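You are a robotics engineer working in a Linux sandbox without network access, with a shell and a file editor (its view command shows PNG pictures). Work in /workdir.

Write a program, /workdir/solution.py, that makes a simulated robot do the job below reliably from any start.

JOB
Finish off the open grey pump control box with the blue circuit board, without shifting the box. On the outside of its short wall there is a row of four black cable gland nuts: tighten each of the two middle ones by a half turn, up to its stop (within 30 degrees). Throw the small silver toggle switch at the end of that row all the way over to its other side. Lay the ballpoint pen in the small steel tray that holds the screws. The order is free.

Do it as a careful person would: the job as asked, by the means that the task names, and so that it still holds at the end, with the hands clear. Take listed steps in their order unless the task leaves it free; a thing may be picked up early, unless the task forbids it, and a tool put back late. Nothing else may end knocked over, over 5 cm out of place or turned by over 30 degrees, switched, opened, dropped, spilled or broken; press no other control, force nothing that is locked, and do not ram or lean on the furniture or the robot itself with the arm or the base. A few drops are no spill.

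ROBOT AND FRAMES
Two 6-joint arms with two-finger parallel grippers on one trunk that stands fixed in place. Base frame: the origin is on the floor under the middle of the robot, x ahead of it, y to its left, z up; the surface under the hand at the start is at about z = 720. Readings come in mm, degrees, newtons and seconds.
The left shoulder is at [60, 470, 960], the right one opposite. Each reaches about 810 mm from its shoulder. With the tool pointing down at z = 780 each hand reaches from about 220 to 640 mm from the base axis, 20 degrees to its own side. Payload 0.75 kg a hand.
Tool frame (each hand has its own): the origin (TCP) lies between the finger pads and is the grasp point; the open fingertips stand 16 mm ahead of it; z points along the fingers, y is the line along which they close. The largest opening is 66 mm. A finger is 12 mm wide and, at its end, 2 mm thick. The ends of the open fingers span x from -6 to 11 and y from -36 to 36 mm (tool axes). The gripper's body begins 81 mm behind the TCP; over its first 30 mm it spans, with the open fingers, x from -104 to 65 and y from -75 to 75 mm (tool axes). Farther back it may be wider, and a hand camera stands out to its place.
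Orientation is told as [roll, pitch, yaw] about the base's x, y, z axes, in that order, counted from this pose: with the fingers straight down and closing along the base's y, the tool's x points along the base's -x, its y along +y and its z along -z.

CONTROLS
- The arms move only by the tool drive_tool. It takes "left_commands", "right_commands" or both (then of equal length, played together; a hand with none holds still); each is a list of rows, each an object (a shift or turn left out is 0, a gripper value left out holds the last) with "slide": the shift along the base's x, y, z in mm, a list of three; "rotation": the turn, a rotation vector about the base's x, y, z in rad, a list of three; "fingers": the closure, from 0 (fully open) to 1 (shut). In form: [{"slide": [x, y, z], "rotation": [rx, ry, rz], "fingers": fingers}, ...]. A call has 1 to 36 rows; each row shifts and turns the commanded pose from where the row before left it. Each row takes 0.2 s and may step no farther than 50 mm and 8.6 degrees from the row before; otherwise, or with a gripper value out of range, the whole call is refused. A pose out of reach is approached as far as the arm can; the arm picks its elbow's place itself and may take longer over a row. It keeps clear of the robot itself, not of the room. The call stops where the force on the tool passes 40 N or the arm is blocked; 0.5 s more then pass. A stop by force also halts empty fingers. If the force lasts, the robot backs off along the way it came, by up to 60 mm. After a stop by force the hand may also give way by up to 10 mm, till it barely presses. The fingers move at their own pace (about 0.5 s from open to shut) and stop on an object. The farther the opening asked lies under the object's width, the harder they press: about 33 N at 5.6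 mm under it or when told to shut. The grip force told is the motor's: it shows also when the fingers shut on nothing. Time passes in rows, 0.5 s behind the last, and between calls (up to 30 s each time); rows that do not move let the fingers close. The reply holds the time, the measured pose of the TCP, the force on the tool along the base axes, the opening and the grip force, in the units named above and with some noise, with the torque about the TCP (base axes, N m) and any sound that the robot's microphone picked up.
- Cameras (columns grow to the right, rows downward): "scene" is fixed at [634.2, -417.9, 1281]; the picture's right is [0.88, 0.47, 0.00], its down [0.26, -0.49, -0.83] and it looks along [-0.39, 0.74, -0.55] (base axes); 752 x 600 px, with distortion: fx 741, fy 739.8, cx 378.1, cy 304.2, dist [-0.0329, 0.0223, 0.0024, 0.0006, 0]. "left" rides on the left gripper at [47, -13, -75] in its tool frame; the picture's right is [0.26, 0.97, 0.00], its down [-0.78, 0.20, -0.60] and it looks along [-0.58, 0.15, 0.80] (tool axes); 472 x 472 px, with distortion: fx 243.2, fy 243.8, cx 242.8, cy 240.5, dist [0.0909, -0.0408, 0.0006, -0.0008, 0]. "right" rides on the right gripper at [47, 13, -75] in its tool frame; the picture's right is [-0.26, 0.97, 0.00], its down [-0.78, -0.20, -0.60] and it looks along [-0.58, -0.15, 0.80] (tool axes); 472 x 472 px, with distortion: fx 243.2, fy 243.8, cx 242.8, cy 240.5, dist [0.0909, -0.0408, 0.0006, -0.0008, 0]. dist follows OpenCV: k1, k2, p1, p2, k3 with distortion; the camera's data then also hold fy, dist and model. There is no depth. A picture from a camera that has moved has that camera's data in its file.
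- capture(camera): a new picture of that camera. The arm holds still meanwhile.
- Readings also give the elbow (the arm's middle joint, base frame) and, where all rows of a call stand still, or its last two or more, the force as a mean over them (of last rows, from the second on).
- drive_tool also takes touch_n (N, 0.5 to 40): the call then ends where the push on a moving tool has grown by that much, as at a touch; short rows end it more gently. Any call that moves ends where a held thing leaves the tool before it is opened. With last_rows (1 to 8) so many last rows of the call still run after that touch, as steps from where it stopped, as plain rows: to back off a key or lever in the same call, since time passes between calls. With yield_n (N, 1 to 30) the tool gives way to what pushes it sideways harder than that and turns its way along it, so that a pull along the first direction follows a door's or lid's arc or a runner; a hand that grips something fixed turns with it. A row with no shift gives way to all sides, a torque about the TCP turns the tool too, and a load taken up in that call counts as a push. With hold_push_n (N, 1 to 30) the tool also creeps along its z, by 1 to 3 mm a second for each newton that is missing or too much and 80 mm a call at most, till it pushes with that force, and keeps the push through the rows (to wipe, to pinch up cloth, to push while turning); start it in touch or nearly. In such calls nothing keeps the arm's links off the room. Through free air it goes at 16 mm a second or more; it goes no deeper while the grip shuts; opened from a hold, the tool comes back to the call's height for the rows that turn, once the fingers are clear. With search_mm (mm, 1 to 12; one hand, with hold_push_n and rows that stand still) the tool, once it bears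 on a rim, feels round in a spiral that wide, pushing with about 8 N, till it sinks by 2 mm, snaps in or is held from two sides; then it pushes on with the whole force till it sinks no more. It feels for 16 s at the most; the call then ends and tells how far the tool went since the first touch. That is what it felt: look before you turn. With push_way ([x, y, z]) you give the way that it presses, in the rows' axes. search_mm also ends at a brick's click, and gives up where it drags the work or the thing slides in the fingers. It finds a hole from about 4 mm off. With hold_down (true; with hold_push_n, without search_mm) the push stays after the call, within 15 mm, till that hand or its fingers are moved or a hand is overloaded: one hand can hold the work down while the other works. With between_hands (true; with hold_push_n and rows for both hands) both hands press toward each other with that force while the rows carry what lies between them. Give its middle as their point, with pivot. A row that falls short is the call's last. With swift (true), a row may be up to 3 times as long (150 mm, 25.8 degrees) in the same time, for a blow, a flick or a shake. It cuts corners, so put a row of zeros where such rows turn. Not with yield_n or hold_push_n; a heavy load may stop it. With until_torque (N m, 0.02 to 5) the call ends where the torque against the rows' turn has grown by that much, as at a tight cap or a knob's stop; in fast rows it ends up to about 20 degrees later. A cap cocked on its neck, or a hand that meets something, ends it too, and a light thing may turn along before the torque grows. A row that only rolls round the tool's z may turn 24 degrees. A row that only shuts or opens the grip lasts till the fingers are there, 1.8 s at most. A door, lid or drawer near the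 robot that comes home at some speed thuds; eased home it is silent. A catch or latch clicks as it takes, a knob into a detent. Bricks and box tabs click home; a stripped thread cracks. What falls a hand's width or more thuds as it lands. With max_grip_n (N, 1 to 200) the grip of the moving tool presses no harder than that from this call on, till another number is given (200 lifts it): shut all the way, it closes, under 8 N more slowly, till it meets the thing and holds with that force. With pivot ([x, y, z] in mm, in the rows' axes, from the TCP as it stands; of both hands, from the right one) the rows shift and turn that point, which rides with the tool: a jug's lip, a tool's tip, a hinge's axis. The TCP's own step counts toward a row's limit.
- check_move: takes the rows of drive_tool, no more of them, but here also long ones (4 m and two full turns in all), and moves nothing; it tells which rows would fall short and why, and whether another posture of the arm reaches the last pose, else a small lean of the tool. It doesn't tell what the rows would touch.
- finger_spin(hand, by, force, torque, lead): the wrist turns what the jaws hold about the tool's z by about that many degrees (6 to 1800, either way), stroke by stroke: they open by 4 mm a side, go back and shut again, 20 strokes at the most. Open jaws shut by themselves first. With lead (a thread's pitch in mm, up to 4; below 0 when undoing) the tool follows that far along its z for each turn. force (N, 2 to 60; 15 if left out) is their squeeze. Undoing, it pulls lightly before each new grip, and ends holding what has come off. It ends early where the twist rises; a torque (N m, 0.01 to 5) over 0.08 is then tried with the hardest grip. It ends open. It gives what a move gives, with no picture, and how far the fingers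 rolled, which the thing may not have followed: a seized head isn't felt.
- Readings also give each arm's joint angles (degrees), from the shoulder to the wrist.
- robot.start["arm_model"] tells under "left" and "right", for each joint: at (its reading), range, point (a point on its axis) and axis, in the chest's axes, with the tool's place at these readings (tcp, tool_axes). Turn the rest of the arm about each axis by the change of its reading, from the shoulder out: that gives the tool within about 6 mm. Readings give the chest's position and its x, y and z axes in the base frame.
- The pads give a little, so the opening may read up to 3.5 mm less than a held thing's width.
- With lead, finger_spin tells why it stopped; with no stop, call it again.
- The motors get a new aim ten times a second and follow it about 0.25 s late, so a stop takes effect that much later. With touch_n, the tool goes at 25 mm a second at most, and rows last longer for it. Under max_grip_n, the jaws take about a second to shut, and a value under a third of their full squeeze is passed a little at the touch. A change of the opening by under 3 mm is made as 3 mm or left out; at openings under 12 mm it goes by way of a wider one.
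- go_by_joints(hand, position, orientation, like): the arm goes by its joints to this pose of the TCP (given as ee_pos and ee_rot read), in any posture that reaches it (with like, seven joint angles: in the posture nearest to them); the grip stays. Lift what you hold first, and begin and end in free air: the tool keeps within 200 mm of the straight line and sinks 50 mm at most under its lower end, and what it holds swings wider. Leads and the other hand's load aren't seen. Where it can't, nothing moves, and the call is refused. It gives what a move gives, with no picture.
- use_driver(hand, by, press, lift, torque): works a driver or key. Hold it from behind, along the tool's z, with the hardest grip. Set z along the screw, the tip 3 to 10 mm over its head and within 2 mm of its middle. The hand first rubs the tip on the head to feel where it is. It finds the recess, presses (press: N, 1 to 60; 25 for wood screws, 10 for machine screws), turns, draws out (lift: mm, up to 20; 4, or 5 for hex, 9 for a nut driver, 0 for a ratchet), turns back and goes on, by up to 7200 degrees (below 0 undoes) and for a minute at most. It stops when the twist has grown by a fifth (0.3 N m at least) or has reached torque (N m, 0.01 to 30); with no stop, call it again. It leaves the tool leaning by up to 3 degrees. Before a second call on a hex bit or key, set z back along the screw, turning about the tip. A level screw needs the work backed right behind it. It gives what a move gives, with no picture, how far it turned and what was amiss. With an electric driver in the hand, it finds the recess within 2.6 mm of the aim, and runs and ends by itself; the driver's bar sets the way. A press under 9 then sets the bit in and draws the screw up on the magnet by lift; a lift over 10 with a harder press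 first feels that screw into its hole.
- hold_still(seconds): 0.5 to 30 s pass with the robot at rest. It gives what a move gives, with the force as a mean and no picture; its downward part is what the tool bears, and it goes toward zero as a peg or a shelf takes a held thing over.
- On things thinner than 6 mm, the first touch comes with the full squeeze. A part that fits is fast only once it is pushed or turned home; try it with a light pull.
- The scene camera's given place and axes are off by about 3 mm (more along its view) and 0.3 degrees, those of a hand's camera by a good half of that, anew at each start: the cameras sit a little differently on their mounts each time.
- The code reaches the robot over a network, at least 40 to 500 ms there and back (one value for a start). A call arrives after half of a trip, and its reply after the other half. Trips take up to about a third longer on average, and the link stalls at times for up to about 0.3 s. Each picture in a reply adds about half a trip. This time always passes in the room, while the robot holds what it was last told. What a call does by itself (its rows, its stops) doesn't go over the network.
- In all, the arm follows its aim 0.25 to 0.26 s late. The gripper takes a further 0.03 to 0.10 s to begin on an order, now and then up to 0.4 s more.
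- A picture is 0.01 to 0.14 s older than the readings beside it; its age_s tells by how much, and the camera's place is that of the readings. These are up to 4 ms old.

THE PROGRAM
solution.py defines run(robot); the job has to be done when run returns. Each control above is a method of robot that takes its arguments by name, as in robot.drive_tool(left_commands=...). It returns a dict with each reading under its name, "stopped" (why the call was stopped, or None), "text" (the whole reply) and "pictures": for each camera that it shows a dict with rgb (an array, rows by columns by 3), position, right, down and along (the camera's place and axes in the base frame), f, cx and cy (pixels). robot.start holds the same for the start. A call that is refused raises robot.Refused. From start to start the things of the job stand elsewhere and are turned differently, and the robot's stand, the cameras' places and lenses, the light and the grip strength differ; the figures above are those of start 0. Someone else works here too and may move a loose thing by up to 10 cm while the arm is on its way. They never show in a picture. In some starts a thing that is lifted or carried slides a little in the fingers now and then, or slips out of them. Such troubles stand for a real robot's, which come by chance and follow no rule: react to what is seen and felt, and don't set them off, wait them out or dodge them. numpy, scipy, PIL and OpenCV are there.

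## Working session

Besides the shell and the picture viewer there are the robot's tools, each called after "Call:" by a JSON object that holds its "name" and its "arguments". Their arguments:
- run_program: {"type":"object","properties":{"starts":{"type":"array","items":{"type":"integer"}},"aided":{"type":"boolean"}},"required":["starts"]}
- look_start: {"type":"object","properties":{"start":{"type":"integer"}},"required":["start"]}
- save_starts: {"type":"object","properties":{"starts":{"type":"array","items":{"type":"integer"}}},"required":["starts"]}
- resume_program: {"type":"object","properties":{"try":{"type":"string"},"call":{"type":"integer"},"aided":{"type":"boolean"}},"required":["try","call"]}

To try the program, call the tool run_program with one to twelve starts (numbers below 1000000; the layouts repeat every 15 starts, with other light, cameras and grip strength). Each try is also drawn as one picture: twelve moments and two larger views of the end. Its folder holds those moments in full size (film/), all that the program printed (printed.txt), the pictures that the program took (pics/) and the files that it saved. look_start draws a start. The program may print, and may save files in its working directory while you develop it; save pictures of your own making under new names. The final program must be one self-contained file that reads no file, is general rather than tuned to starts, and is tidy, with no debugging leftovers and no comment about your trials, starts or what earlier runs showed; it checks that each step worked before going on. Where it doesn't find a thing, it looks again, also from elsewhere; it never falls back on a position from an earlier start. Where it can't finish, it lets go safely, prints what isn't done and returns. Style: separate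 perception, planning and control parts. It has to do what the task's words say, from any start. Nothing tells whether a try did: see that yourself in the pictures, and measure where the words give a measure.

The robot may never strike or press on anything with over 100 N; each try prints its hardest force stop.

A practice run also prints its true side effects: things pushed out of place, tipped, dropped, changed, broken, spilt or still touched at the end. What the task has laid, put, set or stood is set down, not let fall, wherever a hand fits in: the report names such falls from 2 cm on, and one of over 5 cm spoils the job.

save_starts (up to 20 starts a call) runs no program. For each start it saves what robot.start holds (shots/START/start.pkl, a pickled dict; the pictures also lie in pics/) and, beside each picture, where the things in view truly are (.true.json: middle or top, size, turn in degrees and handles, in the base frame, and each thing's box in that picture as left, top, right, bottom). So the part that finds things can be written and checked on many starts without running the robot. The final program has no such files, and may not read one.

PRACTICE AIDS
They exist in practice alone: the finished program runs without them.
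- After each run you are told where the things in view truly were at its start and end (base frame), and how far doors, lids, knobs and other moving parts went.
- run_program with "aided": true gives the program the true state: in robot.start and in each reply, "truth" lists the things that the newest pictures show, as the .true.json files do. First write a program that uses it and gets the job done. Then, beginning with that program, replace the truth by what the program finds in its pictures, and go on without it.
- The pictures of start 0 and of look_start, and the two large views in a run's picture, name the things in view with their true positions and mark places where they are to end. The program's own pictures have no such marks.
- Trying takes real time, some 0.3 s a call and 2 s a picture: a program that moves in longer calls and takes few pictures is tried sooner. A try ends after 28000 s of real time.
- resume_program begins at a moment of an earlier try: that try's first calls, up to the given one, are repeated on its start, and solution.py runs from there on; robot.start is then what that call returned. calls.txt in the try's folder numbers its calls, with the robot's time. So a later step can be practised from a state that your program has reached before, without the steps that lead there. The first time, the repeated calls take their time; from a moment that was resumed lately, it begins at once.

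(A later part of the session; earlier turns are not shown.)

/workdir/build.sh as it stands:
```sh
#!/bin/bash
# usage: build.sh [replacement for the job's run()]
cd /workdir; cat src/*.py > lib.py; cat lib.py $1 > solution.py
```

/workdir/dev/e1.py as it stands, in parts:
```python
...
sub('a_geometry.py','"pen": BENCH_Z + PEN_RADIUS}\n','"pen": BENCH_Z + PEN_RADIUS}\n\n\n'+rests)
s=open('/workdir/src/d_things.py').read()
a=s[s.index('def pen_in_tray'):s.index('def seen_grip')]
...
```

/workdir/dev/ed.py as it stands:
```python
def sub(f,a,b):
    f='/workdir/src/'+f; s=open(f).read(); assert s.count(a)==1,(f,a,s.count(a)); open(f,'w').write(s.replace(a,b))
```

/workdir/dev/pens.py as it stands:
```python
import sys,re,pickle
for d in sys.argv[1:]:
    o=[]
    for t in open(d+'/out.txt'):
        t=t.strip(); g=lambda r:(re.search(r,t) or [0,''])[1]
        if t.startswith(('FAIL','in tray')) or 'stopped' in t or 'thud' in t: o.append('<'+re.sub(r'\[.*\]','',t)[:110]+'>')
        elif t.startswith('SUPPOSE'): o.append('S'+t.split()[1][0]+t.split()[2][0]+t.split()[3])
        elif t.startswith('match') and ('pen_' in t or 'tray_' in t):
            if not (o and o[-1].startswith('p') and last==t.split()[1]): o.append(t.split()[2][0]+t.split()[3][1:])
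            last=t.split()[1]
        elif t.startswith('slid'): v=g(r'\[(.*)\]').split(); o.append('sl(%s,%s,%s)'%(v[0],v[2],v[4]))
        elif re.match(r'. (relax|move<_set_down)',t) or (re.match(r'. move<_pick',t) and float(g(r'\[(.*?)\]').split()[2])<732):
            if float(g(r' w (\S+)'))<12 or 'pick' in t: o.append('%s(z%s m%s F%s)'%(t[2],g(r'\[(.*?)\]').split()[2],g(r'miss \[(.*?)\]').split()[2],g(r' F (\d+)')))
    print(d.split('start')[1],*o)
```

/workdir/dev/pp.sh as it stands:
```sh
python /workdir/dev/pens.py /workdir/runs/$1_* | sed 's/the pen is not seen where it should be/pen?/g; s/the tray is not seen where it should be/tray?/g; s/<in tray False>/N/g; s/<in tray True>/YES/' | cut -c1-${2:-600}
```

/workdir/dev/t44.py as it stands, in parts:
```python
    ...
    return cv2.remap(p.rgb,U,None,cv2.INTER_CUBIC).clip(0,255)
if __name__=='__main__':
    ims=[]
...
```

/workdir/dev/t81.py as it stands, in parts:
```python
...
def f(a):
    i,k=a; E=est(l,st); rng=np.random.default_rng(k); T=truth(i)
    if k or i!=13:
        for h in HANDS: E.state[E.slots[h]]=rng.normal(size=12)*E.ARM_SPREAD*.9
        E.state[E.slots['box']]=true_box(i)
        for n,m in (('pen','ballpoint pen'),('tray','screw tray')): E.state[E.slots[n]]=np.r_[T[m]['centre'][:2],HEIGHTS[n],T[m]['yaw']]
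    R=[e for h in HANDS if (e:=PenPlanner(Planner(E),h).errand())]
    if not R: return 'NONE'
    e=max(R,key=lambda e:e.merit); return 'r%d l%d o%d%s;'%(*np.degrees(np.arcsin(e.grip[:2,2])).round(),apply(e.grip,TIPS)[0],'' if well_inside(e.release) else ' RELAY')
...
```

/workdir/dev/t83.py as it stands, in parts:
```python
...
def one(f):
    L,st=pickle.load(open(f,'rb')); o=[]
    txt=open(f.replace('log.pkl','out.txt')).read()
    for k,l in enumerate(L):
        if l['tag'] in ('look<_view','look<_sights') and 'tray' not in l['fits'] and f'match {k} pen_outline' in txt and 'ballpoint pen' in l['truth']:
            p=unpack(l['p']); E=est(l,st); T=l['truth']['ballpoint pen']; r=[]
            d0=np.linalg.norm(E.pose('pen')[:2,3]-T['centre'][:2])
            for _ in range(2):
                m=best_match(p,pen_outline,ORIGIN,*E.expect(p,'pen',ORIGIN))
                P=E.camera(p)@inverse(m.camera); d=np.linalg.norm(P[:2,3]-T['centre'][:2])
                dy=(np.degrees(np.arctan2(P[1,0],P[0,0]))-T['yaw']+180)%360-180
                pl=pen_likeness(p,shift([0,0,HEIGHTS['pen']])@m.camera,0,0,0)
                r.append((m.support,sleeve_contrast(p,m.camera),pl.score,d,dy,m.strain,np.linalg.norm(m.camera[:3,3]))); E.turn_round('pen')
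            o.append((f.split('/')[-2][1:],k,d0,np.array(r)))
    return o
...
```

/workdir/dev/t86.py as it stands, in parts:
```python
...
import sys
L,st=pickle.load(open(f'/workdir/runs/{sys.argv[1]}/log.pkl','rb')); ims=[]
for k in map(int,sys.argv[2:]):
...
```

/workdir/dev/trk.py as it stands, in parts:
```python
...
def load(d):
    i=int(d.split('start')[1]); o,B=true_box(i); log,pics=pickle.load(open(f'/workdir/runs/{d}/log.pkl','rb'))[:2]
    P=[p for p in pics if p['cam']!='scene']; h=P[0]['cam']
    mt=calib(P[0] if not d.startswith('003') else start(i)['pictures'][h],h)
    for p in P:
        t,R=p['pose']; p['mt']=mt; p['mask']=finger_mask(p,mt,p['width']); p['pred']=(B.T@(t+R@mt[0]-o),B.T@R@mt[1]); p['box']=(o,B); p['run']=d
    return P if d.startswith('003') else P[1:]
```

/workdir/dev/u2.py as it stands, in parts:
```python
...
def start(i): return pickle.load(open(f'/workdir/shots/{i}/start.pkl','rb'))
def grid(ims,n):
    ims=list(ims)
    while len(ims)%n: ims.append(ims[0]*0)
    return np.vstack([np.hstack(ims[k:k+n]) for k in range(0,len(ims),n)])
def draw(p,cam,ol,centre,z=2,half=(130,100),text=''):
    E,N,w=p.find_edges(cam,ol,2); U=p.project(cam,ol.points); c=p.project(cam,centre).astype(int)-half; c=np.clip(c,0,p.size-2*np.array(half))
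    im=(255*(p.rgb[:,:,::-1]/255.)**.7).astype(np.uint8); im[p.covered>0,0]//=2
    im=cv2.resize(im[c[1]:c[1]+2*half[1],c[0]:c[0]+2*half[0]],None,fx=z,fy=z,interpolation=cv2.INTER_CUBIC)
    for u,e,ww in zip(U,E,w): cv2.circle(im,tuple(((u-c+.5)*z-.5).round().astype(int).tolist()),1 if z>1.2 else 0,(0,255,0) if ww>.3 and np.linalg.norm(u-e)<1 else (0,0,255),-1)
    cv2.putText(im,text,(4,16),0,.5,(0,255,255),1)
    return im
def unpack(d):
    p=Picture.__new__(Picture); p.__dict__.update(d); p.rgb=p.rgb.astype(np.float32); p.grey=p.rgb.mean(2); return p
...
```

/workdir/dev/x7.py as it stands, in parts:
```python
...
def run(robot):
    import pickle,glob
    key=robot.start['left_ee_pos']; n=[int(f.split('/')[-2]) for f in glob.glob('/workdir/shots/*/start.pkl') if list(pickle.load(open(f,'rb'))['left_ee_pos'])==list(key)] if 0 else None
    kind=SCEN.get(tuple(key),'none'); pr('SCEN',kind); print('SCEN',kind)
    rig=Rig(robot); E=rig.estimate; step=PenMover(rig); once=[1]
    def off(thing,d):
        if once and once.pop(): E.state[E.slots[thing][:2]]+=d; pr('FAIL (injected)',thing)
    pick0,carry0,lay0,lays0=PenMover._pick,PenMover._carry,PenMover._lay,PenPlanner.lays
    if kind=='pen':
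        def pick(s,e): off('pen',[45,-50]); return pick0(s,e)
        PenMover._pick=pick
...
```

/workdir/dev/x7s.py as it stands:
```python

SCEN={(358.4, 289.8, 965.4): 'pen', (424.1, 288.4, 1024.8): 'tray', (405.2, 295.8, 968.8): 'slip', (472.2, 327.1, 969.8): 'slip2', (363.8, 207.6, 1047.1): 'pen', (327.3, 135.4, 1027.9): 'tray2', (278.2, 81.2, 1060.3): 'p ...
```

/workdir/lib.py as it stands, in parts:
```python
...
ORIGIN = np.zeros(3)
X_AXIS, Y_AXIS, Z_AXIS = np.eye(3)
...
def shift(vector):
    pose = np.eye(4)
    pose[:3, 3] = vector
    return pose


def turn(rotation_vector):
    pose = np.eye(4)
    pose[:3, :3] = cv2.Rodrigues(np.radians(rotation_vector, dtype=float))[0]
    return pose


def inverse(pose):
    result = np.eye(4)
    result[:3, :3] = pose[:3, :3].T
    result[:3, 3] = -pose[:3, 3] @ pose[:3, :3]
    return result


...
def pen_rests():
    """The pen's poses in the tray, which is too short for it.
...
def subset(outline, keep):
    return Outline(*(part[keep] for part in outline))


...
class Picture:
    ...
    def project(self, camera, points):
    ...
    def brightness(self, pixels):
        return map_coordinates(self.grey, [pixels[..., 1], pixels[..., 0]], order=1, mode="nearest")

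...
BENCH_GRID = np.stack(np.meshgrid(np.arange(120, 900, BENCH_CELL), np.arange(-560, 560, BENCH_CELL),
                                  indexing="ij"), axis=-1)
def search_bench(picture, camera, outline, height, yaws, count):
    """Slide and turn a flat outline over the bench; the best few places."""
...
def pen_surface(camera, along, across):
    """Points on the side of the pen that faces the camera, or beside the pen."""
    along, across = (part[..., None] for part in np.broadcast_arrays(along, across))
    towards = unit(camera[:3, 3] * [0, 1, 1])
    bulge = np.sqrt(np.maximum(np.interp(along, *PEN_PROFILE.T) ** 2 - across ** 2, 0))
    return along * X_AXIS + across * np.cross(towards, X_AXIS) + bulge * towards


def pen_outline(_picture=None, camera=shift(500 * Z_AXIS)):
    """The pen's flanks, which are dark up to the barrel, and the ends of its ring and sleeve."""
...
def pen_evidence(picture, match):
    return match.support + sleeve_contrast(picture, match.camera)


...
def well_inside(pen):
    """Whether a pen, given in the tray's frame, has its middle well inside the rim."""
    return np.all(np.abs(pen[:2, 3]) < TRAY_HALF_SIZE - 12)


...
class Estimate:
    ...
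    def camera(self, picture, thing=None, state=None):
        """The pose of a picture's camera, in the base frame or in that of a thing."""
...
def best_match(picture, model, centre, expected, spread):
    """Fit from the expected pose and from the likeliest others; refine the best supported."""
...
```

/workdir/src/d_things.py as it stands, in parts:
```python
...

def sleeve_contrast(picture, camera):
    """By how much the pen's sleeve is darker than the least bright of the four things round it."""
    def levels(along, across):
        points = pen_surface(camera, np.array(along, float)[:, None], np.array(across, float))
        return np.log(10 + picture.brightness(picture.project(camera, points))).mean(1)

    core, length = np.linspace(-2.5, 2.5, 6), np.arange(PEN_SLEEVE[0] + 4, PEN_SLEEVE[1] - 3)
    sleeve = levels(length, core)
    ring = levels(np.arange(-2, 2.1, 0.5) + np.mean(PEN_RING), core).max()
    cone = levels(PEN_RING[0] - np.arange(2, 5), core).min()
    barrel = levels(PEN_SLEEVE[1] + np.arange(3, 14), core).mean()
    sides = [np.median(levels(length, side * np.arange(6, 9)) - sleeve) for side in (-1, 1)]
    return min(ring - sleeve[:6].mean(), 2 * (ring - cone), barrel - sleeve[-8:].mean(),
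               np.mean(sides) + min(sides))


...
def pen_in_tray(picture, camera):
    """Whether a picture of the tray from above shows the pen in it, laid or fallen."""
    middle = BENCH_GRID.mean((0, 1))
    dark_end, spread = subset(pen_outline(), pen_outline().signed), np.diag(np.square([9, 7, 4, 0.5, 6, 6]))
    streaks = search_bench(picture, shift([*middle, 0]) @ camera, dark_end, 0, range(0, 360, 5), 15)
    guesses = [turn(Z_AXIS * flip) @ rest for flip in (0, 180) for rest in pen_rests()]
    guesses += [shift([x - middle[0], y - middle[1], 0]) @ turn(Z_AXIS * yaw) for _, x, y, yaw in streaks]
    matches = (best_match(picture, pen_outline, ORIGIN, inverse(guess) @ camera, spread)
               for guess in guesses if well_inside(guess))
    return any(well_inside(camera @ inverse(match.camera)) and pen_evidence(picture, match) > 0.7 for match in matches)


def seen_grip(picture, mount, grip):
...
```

```bash
cd /workdir/dev; cat > t87.py <<'E'
from t44 import *
import lib
def cands(picture,camera):
    middle = BENCH_GRID.mean((0, 1))
    dark_end, spread = subset(pen_outline(), pen_outline().signed), np.diag(np.square([9, 7, 4, 0.5, 6, 6]))
    streaks = search_bench(picture, shift([*middle, 0]) @ camera, dark_end, 0, range(0, 360, 5), 15)
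    guesses = [turn(Z_AXIS * flip) @ rest for flip in (0, 180) for rest in pen_rests()]
    guesses += [shift([x - middle[0], y - middle[1], 0]) @ turn(Z_AXIS * yaw) for _, x, y, yaw in streaks]
    return [best_match(picture, pen_outline, ORIGIN, inverse(g) @ camera, spread) for g in guesses if np.hypot(*g[:2,3])<110]
if __name__=='__main__':
    L,st=pickle.load(open(f'/workdir/runs/{sys.argv[1]}/log.pkl','rb')); ims=[]
    for k in map(int,sys.argv[2:]):
        l=L[k]; p=unpack(l['p']); cam=l['fits']['tray']
        ms=sorted(cands(p,cam),key=lambda m:-pen_evidence(p,m))
        for m in ms[:4]:
            P=cam@inverse(m.camera); t='%d s%.2f e%.2f %s %s'%(k,m.support,pen_evidence(p,m),P[:3,3].astype(int),well_inside(P)); print(t)
            ims.append(draw(p,m.camera,pen_outline(p,m.camera),ORIGIN,1.2,(150,150),t))
    cv2.imwrite('/workdir/v/t87.png',grid(ims,4))
E
python3 t87.py 033_start48 20 21
```

```text
20 s0.54 e0.68 [-36   4  -1] False
20 s0.55 e0.65 [-39   5   0] False
20 s0.47 e0.62 [-1 70  1] False
20 s0.60 e0.59 [41 14  0] False
21 s0.37 e0.92 [-20   0   0] True
21 s0.49 e0.71 [-2 69  3] False
21 s0.55 e0.63 [-31   2  -3] True
21 s0.52 e0.56 [-38   3   0] False
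```

View /workdir/v/t87.png

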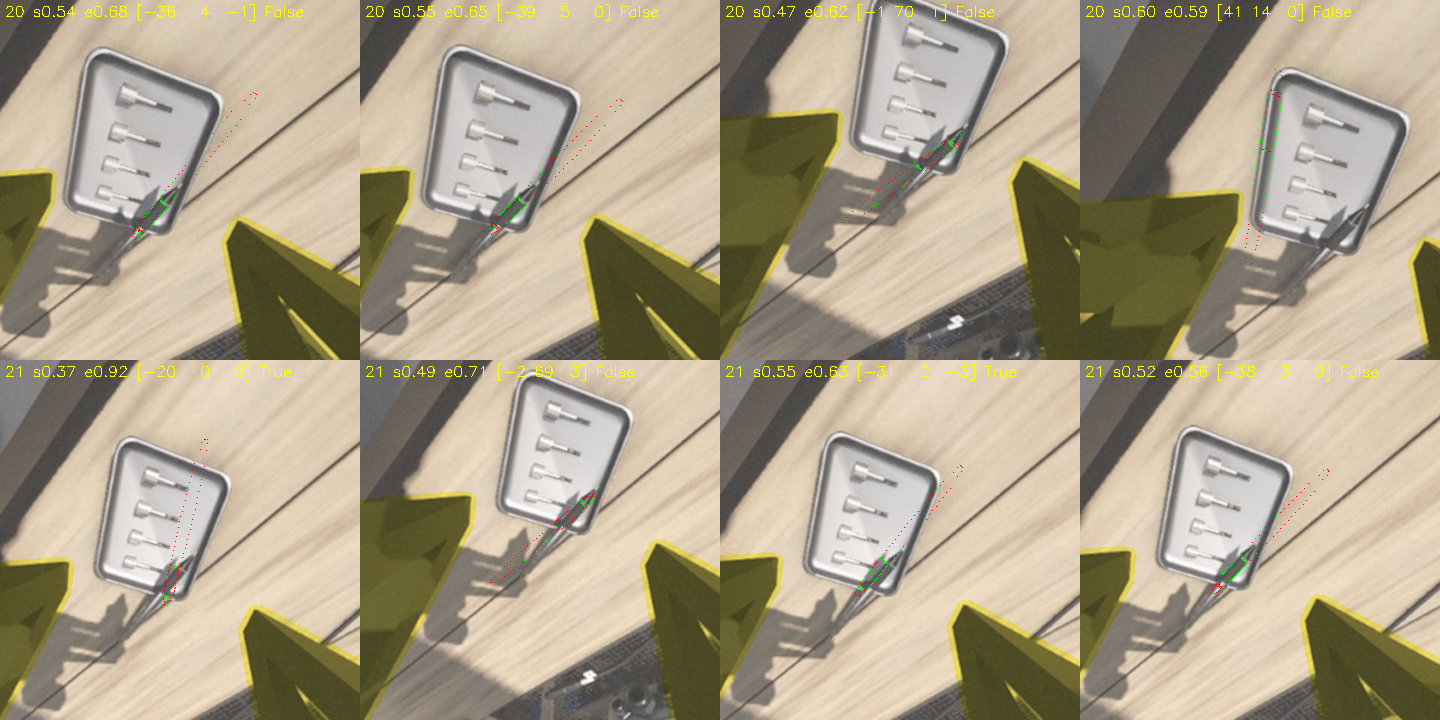

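```bash
cd /workdir/dev; cat > t88.py <<'E'
from t44 import *
from multiprocessing import Pool
def relief(p,cam):
    pts=pen_surface(cam,np.arange(-10.,56,2)[:,None],np.arange(-7.,7.1))
    lv=np.log(10+p.brightness(p.project(cam,pts)))
    return np.ptp(np.median(lv-lv.mean(1,keepdims=True),axis=0))
def one(f):
    cv2.setNumThreads(1)
    L,st=pickle.load(open(f,'rb')); name=f.split('/')[-2]; out=[]
    ks=[k for k,l in enumerate(L) if 'tray' in l['fits'] and '_sights' in l['tag']]
    for k in sorted(set(ks[:1]+ks[-2:])):
        l=L[k]; p=unpack(l['p']); camera=l['fits']['tray']; T=l['truth']
        d=np.linalg.norm(np.subtract(T['ballpoint pen']['centre'],T['screw tray']['centre'])[:2]) if T else (20 if k>ks[0] else 200)
        middle = BENCH_GRID.mean((0, 1))
        dark_end, spread = subset(pen_outline(), pen_outline().signed), np.diag(np.square([9, 7, 4, 0.5, 6, 6]))
        streaks = search_bench(p, shift([*middle, 0]) @ camera, dark_end, 0, range(0, 360, 5), 15)
        guesses = [turn(Z_AXIS * flip) @ rest for flip in (0, 180) for rest in pen_rests()]
        guesses += [shift([x - middle[0], y - middle[1], 0]) @ turn(Z_AXIS * yaw) for _, x, y, yaw in streaks]
        ms=[best_match(p, pen_outline, ORIGIN, inverse(g) @ camera, spread) for g in guesses if well_inside(g)]
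        out.append((name,k,d,[(m.support,pen_evidence(p,m),relief(p,m.camera)) for m in ms if well_inside(camera@inverse(m.camera))]))
    return out
if __name__=='__main__':
    with Pool(2) as P: R=sum(P.map(one,sorted(glob.glob('/workdir/runs/03[0-3]*/log.pkl'))),[])
    pickle.dump(R,open('t88.pkl','wb'))
    pos=sorted((round(max([r for s,e,r in c if e>.7],default=-1),2),n[1:3]+n[9:],k) for n,k,d,c in R if d<40)
    print(len(pos),[(float(a),b,c) for a,b,c in pos[:14]])
    print('neg',sum(d>=40 for n,k,d,c in R),[(n,k,np.round(x,2)) for n,k,d,c in R if d>=40 for x in c if x[1]>.6])
E
OMP_NUM_THREADS=1 OPENBLAS_NUM_THREADS=1 timeout 570 python3 t88.py
```

```text
88 [(0.4699999988079071, '32304', 54), (0.5099999904632568, '30222', 55), (0.5099999904632568, '3350', 31), (0.5199999809265137, '30222', 54), (0.5199999809265137, '32304', 53), (0.5199999809265137, '3350', 30), (0.550000011920929, '31248', 55), (0.5699999928474426, '30246', 56), (0.5699999928474426, '31248', 54), (0.5799999833106995, '30229', 55), (0.6100000143051147, '3354', 37), (0.6200000047683716, '30224', 54), (0.6200000047683716, '30229', 56), (0.6200000047683716, '30237', 54)]
neg 47 [('030_start216', 41, array([0.29, 0.65, 0.01])), ('030_start225', 39, array([0.43, 0.6 , 0.07])), ('030_start233', 41, array([0.45, 0.68, 0.08])), ('031_start216', 41, array([0.27, 0.62, 0.03])), ('032_start389', 39, array([0.43, 0.63, 0.21])), ('033_start48', 21, array([0.37, 0.92, 0.02])), ('033_start48', 21, array([0.55, 0.63, 0.27])), ('033_start51', 3, array([0.43, 0.61, 0.12]))]
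```

```bash
cd /workdir/dev; python3 - <<'E'
from ed import sub
sub('d_things.py','''def sleeve_contrast(picture, camera):
    """By how much the pen's sleeve is darker than the least bright of the four things round it."""
    def levels(along, across):
        points = pen_surface(camera, np.array(along, float)[:, None], np.array(across, float))
        return np.log(10 + picture.brightness(picture.project(camera, points))).mean(1)
''','''def pen_levels(picture, camera, along, across):
    """The logarithm of the brightness over the pen, one row for each place along it."""
    points = pen_surface(camera, np.array(along, float)[:, None], np.array(across, float))
    return np.log(10 + picture.brightness(picture.project(camera, points)))


def barrel_contrast(picture, camera):
    """The strength of the light and dark stripes that run along the pen's shiny barrel."""
    levels = pen_levels(picture, camera, range(-10, 56, 2), range(-7, 8))
    return np.ptp(np.median(levels - levels.mean(1, keepdims=True), axis=0))


def sleeve_contrast(picture, camera):
    """By how much the pen's sleeve is darker than the least bright of the four things round it."""
    def levels(along, across):
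        return pen_levels(picture, camera, along, across).mean(1)
''')
sub('d_things.py','''    return any(well_inside(camera @ inverse(match.camera)) and pen_evidence(picture, match) > 0.7 for match in matches)
''','''    return any(well_inside(camera @ inverse(match.camera)) and pen_evidence(picture, match) > 0.7
               and barrel_contrast(picture, match.camera) > 0.28 for match in matches)
''')
import pickle
S={48:'slip2',45:'slip2',46:'slip2',50:'slip2'}
open('x7s.py','w').write('\nSCEN='+repr({tuple(pickle.load(open(f'/workdir/shots/{k}/start.pkl','rb'))['left_ee_pos']):v for k,v in S.items()})+'\n')
E
cd ..; ./build.sh "dev/x7s.py dev/x7.py dev/hook.py"
```

```text
(no output)
```

Call:
{"name": "run_program", "arguments": {"starts": [45,46,48,50], "aided": true}}

```text
start 45: the program ran to its end; ended at 259 s after 92 calls; force stops 0; side effects: none; picture: runs/034_start45/film.png
truly, at the start (base frame, mm): ballpoint pen middle [414.0, 47.0, 724.0], turned 154.0 degrees; screw tray middle [382.0, 266.0, 728.0], turned 27.0 degrees; pump gland nut middle [592.0, 58.0, 767.0], turned to 0.0 degrees (shut 0.0, open 180.0); solar gland nut middle [602.0, 92.0, 767.0], turned to 0.0 degrees (shut 0.0, open 180.0); mode switch middle [606.0, 135.0, 784.0], turned to -25.0 degrees (shut -25.0, open 25.0); knurled cover screw middle [370.0, 297.0, 728.0], turned 76.0 degrees; knurled cover screw middle [380.0, 277.0, 728.0], turned 76.0 degrees; knurled cover screw middle [391.0, 256.0, 728.0], turned 76.0 degrees; knurled cover screw middle [401.0, 236.0, 728.0], turned 76.0 degrees; black array lead middle [517.0, 332.0, 723.0]; W fork lug middle [548.0, 405.0, 724.0], turned -33.0 degrees; V fork lug middle [580.0, 405.0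, 724.0], turned -27.0 degrees; battery gland nut middle [609.0, 116.0, 767.0], turned to 0.0 degrees (shut 0.0, open 180.0); U fork lug middle [612.0, 405.0, 724.0], turned -22.0 degrees; sensor gland nut middle [589.0, 26.0, 767.0], turned to 0.0 degrees (shut 0.0, open 180.0); B+ terminal screw middle [681.0, 114.0, 766.0], turned to 0.0 degrees (shut 0.0, open 360.0)
truly, at the end (base frame, mm): ballpoint pen middle [382.0, 240.0, 736.0], turned -49.0 degrees; screw tray middle [382.0, 266.0, 728.0], turned 27.0 degrees; pump gland nut middle [592.0, 58.0, 767.0], turned to 0.0 degrees (shut 0.0, open 180.0); solar gland nut middle [602.0, 92.0, 767.0], turned to 0.0 degrees (shut 0.0, open 180.0); mode switch middle [606.0, 135.0, 784.0], turned to -25.0 degrees (shut -25.0, open 25.0); knurled cover screw middle [370.0, 297.0, 728.0], turned 76.0 degrees; knurled cover screw middle [381.0, 276.0, 728.0], turned 76.0 degrees; knurled cover screw middle [391.0, 256.0, 728.0], turned 76.0 degrees; knurled cover screw middle [402.0, 236.0, 728.0], turned 76.0 degrees; black array lead middle [517.0, 332.0, 723.0]; W fork lug middle [548.0, 405.0, 724.0], turned -33.0 degrees; plus array plug middle [519.0, -271.0, 729.0], turned 0.0 degrees; V fork lug middle [580.0, 405.0, 724.0], turned -27.0 degrees; red array lead middle [540.0, -543.0, 723.0]; P+ fork lug middle [575.0, -405.0, 724.0], turned 114.0 degrees; U fork lug middle [612.0, 405.0, 724.0], turned -22.0 degrees
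truly, parts that move: pump gland nut turns from 0 (shut) to 180 (open) degrees: 0 at the start, 0 to 0 on the way, 0 at the end; solar gland nut turns from 0 (shut) to 180 (open) degrees: 0 at the start, 0 to 0 on the way, 0 at the end; mode switch turns from -25 (shut) to 25 (open) degrees: -25 at the start, -25 to -25 on the way, -25 at the end; battery gland nut turns from 0 (shut) to 180 (open) degrees: 0 at the start, 0 to 0 on the way, 0 at the end; sensor gland nut turns from 0 (shut) to 180 (open) degrees: 0 at the start, 0 to 0 on the way, 0 at the end; B+ terminal screw turns from 0 (shut) to 360 (open) degrees: 0 at the start, 0 to 0 on the way, 0 at the end; COM2 terminal screw turns from 0 (shut) to 360 (open) degrees: 0 at the start, 0 to 0 on the way, 0 at the end; TANK terminal screw turns from 0 (shut) to 360 (open) degrees: 0 at the start, 0 to 0 on the way, 0 at the end
SCEN slip2

start 46: the program ran to its end; ended at 137 s after 42 calls; force stops 0; side effects: none; picture: runs/034_start46/film.png
truly, at the start (base frame, mm): ballpoint pen middle [379.0, -136.0, 724.0], turned 147.0 degrees; screw tray middle [338.0, 103.0, 728.0], turned 121.0 degrees; pump gland nut middle [542.0, 7.0, 767.0], turned to 0.0 degrees (shut 0.0, open 180.0); solar gland nut middle [552.0, 42.0, 767.0], turned to 0.0 degrees (shut 0.0, open 180.0); mode switch middle [556.0, 85.0, 784.0], turned to -25.0 degrees (shut -25.0, open 25.0); black array lead middle [467.0, 282.0, 723.0]; W fork lug middle [498.0, 355.0, 724.0], turned -33.0 degrees; V fork lug middle [530.0, 355.0, 724.0], turned -27.0 degrees; U fork lug middle [562.0, 355.0, 724.0], turned -22.0 degrees; knurled cover screw middle [367.0, 124.0, 728.0], turned 169.0 degrees;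 knurled cover screw middle [347.0, 112.0, 728.0], turned 169.0 degrees; knurled cover screw middle [308.0, 89.0, 728.0], turned 169.0 degrees; knurled cover screw middle [327.0, 101.0, 728.0], turned 169.0 degrees; battery gland nut middle [559.0, 66.0, 767.0], turned to 0.0 degrees (shut 0.0, open 180.0); sensor gland nut middle [539.0, -24.0, 767.0], turned to 0.0 degrees (shut 0.0, open 180.0); minus array plug middle [501.0, -80.0, 729.0], turned 171.0 degrees
truly, at the end (base frame, mm): ballpoint pen middle [359.0, 103.0, 735.0], turned 46.0 degrees; screw tray middle [338.0, 103.0, 728.0], turned 121.0 degrees; pump gland nut middle [542.0, 7.0, 767.0], turned to 0.0 degrees (shut 0.0, open 180.0); solar gland nut middle [552.0, 42.0, 767.0], turned to 0.0 degrees (shut 0.0, open 180.0); mode switch middle [556.0, 85.0, 784.0], turned to -25.0 degrees (shut -25.0, open 25.0); plus array plug middle [468.0, -321.0, 729.0], turned 0.0 degrees; W fork lug middle [498.0, 355.0, 724.0], turned -33.0 degrees; black array lead middle [467.0, 282.0, 723.0]; P+ fork lug middle [525.0, -455.0, 724.0], turned 114.0 degrees; V fork lug middle [530.0, 355.0, 724.0], turned -27.0 degrees; red array lead middle [490.0, -593.0, 723.0]; U fork lug middle [562.0, 355.0, 724.0], turned -22.0 degrees; knurled cover screw middle [367.0, 124.0, 728.0], turned 169.0 degrees; knurled cover screw middle [347.0, 112.0, 728.0], turned 169.0 degrees
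truly, parts that move: pump gland nut turns from 0 (shut) to 180 (open) degrees: 0 at the start, 0 to 0 on the way, 0 at the end; solar gland nut turns from 0 (shut) to 180 (open) degrees: 0 at the start, 0 to 0 on the way, 0 at the end; mode switch turns from -25 (shut) to 25 (open) degrees: -25 at the start, -25 to -25 on the way, -25 at the end; battery gland nut turns from 0 (shut) to 180 (open) degrees: 0 at the start, 0 to 0 on the way, 0 at the end; sensor gland nut turns from 0 (shut) to 180 (open) degrees: 0 at the start, 0 to 0 on the way, 0 at the end; B+ terminal screw turns from 0 (shut) to 360 (open) degrees: 0 at the start, 0 to 0 on the way, 0 at the end; U terminal screw turns from 0 (shut) to 360 (open) degrees: 0 at the start, 0 to 0 on the way, 0 at the end; P+ terminal screw turns from 0 (shut) to 360 (open) degrees: 0 at the start, 0 to 0 on the way, 0 at the end
SCEN slip2

start 48: the program ran to its end; ended at 664 s after 229 calls; force stops 0; side effects: none; picture: runs/034_start48/film.png
truly, at the start (base frame, mm): ballpoint pen middle [269.0, -157.0, 724.0], turned -24.0 degrees; screw tray middle [264.0, 174.0, 728.0], turned -150.0 degrees; pump gland nut middle [542.0, 58.0, 767.0], turned to 0.0 degrees (shut 0.0, open 180.0); solar gland nut middle [552.0, 92.0, 767.0], turned to 0.0 degrees (shut 0.0, open 180.0); mode switch middle [556.0, 135.0, 784.0], turned to -25.0 degrees (shut -25.0, open 25.0); black array lead middle [467.0, 332.0, 723.0]; W fork lug middle [498.0, 405.0, 724.0], turned -33.0 degrees; V fork lug middle [530.0, 405.0, 724.0], turned -27.0 degrees; U fork lug middle [562.0, 405.0, 724.0], turned -22.0 degrees; minus array plug middle [501.0, -30.0, 729.0], turned 171.0 degrees; sensor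 gland nut middle [539.0, 26.0, 767.0], turned to 0.0 degrees (shut 0.0, open 180.0); battery gland nut middle [559.0, 116.0, 767.0], turned to 0.0 degrees (shut 0.0, open 180.0); knurled cover screw middle [277.0, 143.0, 728.0], turned -102.0 degrees; knurled cover screw middle [266.0, 163.0, 728.0], turned -102.0 degrees; plus array plug middle [469.0, -271.0, 729.0], turned 0.0 degrees; knurled cover screw middle [255.0, 183.0, 728.0], turned -102.0 degrees
truly, at the end (base frame, mm): ballpoint pen middle [286.0, 157.0, 736.0], turned -76.0 degrees; screw tray middle [267.0, 173.0, 728.0], turned -150.0 degrees; pump gland nut middle [542.0, 58.0, 767.0], turned to 0.0 degrees (shut 0.0, open 180.0); solar gland nut middle [552.0, 92.0, 767.0], turned to 0.0 degrees (shut 0.0, open 180.0); mode switch middle [556.0, 135.0, 784.0], turned to -25.0 degrees (shut -25.0, open 25.0); black array lead middle [467.0, 332.0, 723.0]; plus array plug middle [469.0, -271.0, 729.0], turned 0.0 degrees; red array lead middle [490.0, -543.0, 723.0]; P+ fork lug middle [525.0, -405.0, 724.0], turned 114.0 degrees; knurled cover screw middle [247.0, 201.0, 729.0], turned 119.0 degrees; knurled cover screw middle [258.0, 183.0, 728.0], turned -102.0 degrees; knurled cover screw middle [269.0, 163.0, 728.0], turned -102.0 degrees; knurled cover screw middle [284.0, 138.0, 728.0], turned 134.0 degrees; terminal screwdriver middle [597.0, -437.0, 732.0], turned 2.0 degrees
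truly, parts that move: pump gland nut turns from 0 (shut) to 180 (open) degrees: 0 at the start, 0 to 0 on the way, 0 at the end; solar gland nut turns from 0 (shut) to 180 (open) degrees: 0 at the start, 0 to 0 on the way, 0 at the end; mode switch turns from -25 (shut) to 25 (open) degrees: -25 at the start, -25 to -25 on the way, -25 at the end; sensor gland nut turns from 0 (shut) to 180 (open) degrees: 0 at the start, 0 to 0 on the way, 0 at the end; battery gland nut turns from 0 (shut) to 180 (open) degrees: 0 at the start, 0 to 0 on the way, 0 at the end; speed knob turns from 0 (shut) to 270 (open) degrees: 0 at the start, 0 to 0 on the way, 0 at the end; timer knob turns from 0 (shut) to 270 (open) degrees: 0 at the start, 0 to 0 on the way, 0 at the end; B+ terminal screw turns from 0 (shut) to 360 (open) degrees: 0 at the start, 0 to 0 on the way, 0 at the end
SCEN slip2

start 50: the program ran to its end; ended at 400 s after 125 calls; force stops 0; side effects: none; picture: runs/034_start50/film.png
truly, at the start (base frame, mm): ballpoint pen middle [378.0, -176.0, 724.0], turned 139.0 degrees; screw tray middle [382.0, -39.0, 728.0], turned -20.0 degrees; pump gland nut middle [592.0, 7.0, 767.0], turned to 0.0 degrees (shut 0.0, open 180.0); solar gland nut middle [602.0, 42.0, 767.0], turned to 0.0 degrees (shut 0.0, open 180.0); mode switch middle [606.0, 85.0, 784.0], turned to -25.0 degrees (shut -25.0, open 25.0); knurled cover screw middle [397.0, -9.0, 728.0], turned 28.0 degrees; knurled cover screw middle [373.0, -74.0, 728.0], turned 28.0 degrees; knurled cover screw middle [389.0, -31.0, 728.0], turned 28.0 degrees; knurled cover screw middle [381.0, -52.0, 728.0], turned 28.0 degrees; black array lead middle [517.0, 282.0, 723.0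]; battery gland nut middle [609.0, 66.0, 767.0], turned to 0.0 degrees (shut 0.0, open 180.0); sensor gland nut middle [589.0, -24.0, 767.0], turned to 0.0 degrees (shut 0.0, open 180.0); plus array plug middle [518.0, -321.0, 729.0], turned 0.0 degrees; minus array plug middle [551.0, -80.0, 729.0], turned 171.0 degrees; W fork lug middle [548.0, 355.0, 724.0], turned -33.0 degrees
truly, at the end (base frame, mm): ballpoint pen middle [370.0, -49.0, 735.0], turned -95.0 degrees; screw tray middle [383.0, -37.0, 728.0], turned -20.0 degrees; pump gland nut middle [592.0, 7.0, 767.0], turned to 0.0 degrees (shut 0.0, open 180.0); solar gland nut middle [602.0, 42.0, 767.0], turned to 0.0 degrees (shut 0.0, open 180.0); mode switch middle [606.0, 85.0, 784.0], turned to -25.0 degrees (shut -25.0, open 25.0); plus array plug middle [518.0, -321.0, 729.0], turned 0.0 degrees; W fork lug middle [548.0, 355.0, 724.0], turned -33.0 degrees; black array lead middle [517.0, 282.0, 723.0]; P+ fork lug middle [575.0, -455.0, 724.0], turned 114.0 degrees; V fork lug middle [580.0, 355.0, 724.0], turned -27.0 degrees; red array lead middle [540.0, -593.0, 723.0]
truly, parts that move: pump gland nut turns from 0 (shut) to 180 (open) degrees: 0 at the start, 0 to 0 on the way, 0 at the end; solar gland nut turns from 0 (shut) to 180 (open) degrees: 0 at the start, 0 to 0 on the way, 0 at the end; mode switch turns from -25 (shut) to 25 (open) degrees: -25 at the start, -25 to -25 on the way, -25 at the end; battery gland nut turns from 0 (shut) to 180 (open) degrees: 0 at the start, 0 to 0 on the way, 0 at the end; sensor gland nut turns from 0 (shut) to 180 (open) degrees: 0 at the start, 0 to 0 on the way, 0 at the end; TANK terminal screw turns from 0 (shut) to 360 (open) degrees: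 0 at the start, 0 to 0 on the way, 0 at the end; COM2 terminal screw turns from 0 (shut) to 360 (open) degrees: 0 at the start, 0 to 0 on the way, 0 at the end; COM1 terminal screw turns from 0 (shut) to 360 (open) degrees: 0 at the start, 0 to 0 on the way, 0 at the end
SCEN slip2
```

```bash
cd /workdir; sh dev/pp.sh 034 2600 | sed 's/ [tp]\.[0-9]*//g' | cut -c1-1100
```

```text
45 Sbs0.61 Sts0.66 Sps1.42 m(z725.3 m5.1 F8) r(z725.5 m0.2 F4) m(z725.3 m5.1 F7) r(z725.6 m0.2 F5) sl(5.1,-1.8,-4.5) <FAIL it is not between the fingers> N N N <FAIL pen?> Sps1.37 m(z724.9 m5.7 F12) r(z725. m0.1 F3) m(z724.9 m5.6 F11) r(z724.8 m-0. F8) sl(-1.6,0.7,1.) sl(-0.,-0.1,-0.1) m(z733.4 m1.6 F6) r(z733.6 m0.2 F5) YES
46 Sbs0.43 Sts0.66 Sps1.31 m(z725.4 m4.4 F12) r(z725.6 m0.2 F1) m(z726.1 m5.1 F3) r(z726. m-0.1 F10) sl(0.,-0.,0.) <FAIL it is not between the fingers> YES
48 Sbs0.65 Stl0.69 Spr1.33 m(z727.9 m4.6 F8) r(z728.1 m0.2 F4) m(z726.8 m3.5 F8) r(z726.9 m0. F1) sl(-0.,-0.,0.) <FAIL it is not between the fingers> N N N <FAIL pen?> Sps0.93 <FAIL pen?> Spl0.92 <FAIL pen?> Spl0.88 <FAIL pen?> Spl0.88 <FAIL pen?> Spl0.88 <FAIL pen?> N N N <FAIL pen?> N N N <FAIL pen?> N N N m(z720. m0.2 F7) r(z720.3 m0.2 F1) m(z720.1 m0.3 F1) r(z720.5 m0.4 F2) sl(-4.2,9.5,13.) sl(-2.3,3.3,1.6) m(z730.4 m8. F10) r(z730.7 m0.3 F0) YES
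50 Sbs0.61 Sts0.64 Sps1.29 m(z724.3 m5.1 F10) r(z724.6 m0.3 F4) m(z724.4 m5.2 F12) r(z724.5 m0.1 F2) sl(0.,0.,0.) <FAIL it is not between the fingers> N N N <FAIL pen?> Sps0.99 m(z725.8 m6. F2) r(z725.9 m0.1 F10) m(z721.4 m1.6 F6) r(z721.6 m0.2 F8) sl(-3.1,0.1,9.7) sl(1.6,-4.1,1.5) m(z740.3 m3.8 F7) r(z739.8 m-0.5 F22) YES
```

```bash
cd /workdir; ./build.sh ""; rm -rf src_bak3; cp -r src src_bak3; wc -l solution.py; awk 'length>120{print FILENAME":"NR}' solution.py; grep -n "truth\|open(\|pickle\|print(" solution.py; grep -n -i "#.*\(trial\|start [0-9]\|layout\|runs\b\|debug\)" solution.py; python3 - <<'E'
import ast,re
s=open('solution.py').read(); t=ast.parse(s); names=set()
for n in ast.walk(t):
    if isinstance(n,(ast.FunctionDef,ast.ClassDef)): names.add(n.name)
    if isinstance(n,ast.Name) and isinstance(n.ctx,ast.Store): names.add(n.id)
    if isinstance(n,ast.alias): names.add(n.asname or n.name)
print('used once:',[n for n in names if len(re.findall(r'\b'+re.escape(n)+r'\b',s))<2])
E
md5sum solution.py
```

```text
1854 solution.py
1854:            print(f"Not done: {task}: {reason}.")
used once: []
acd704eeda0f93ac53f325b92ba8236f  solution.py
```

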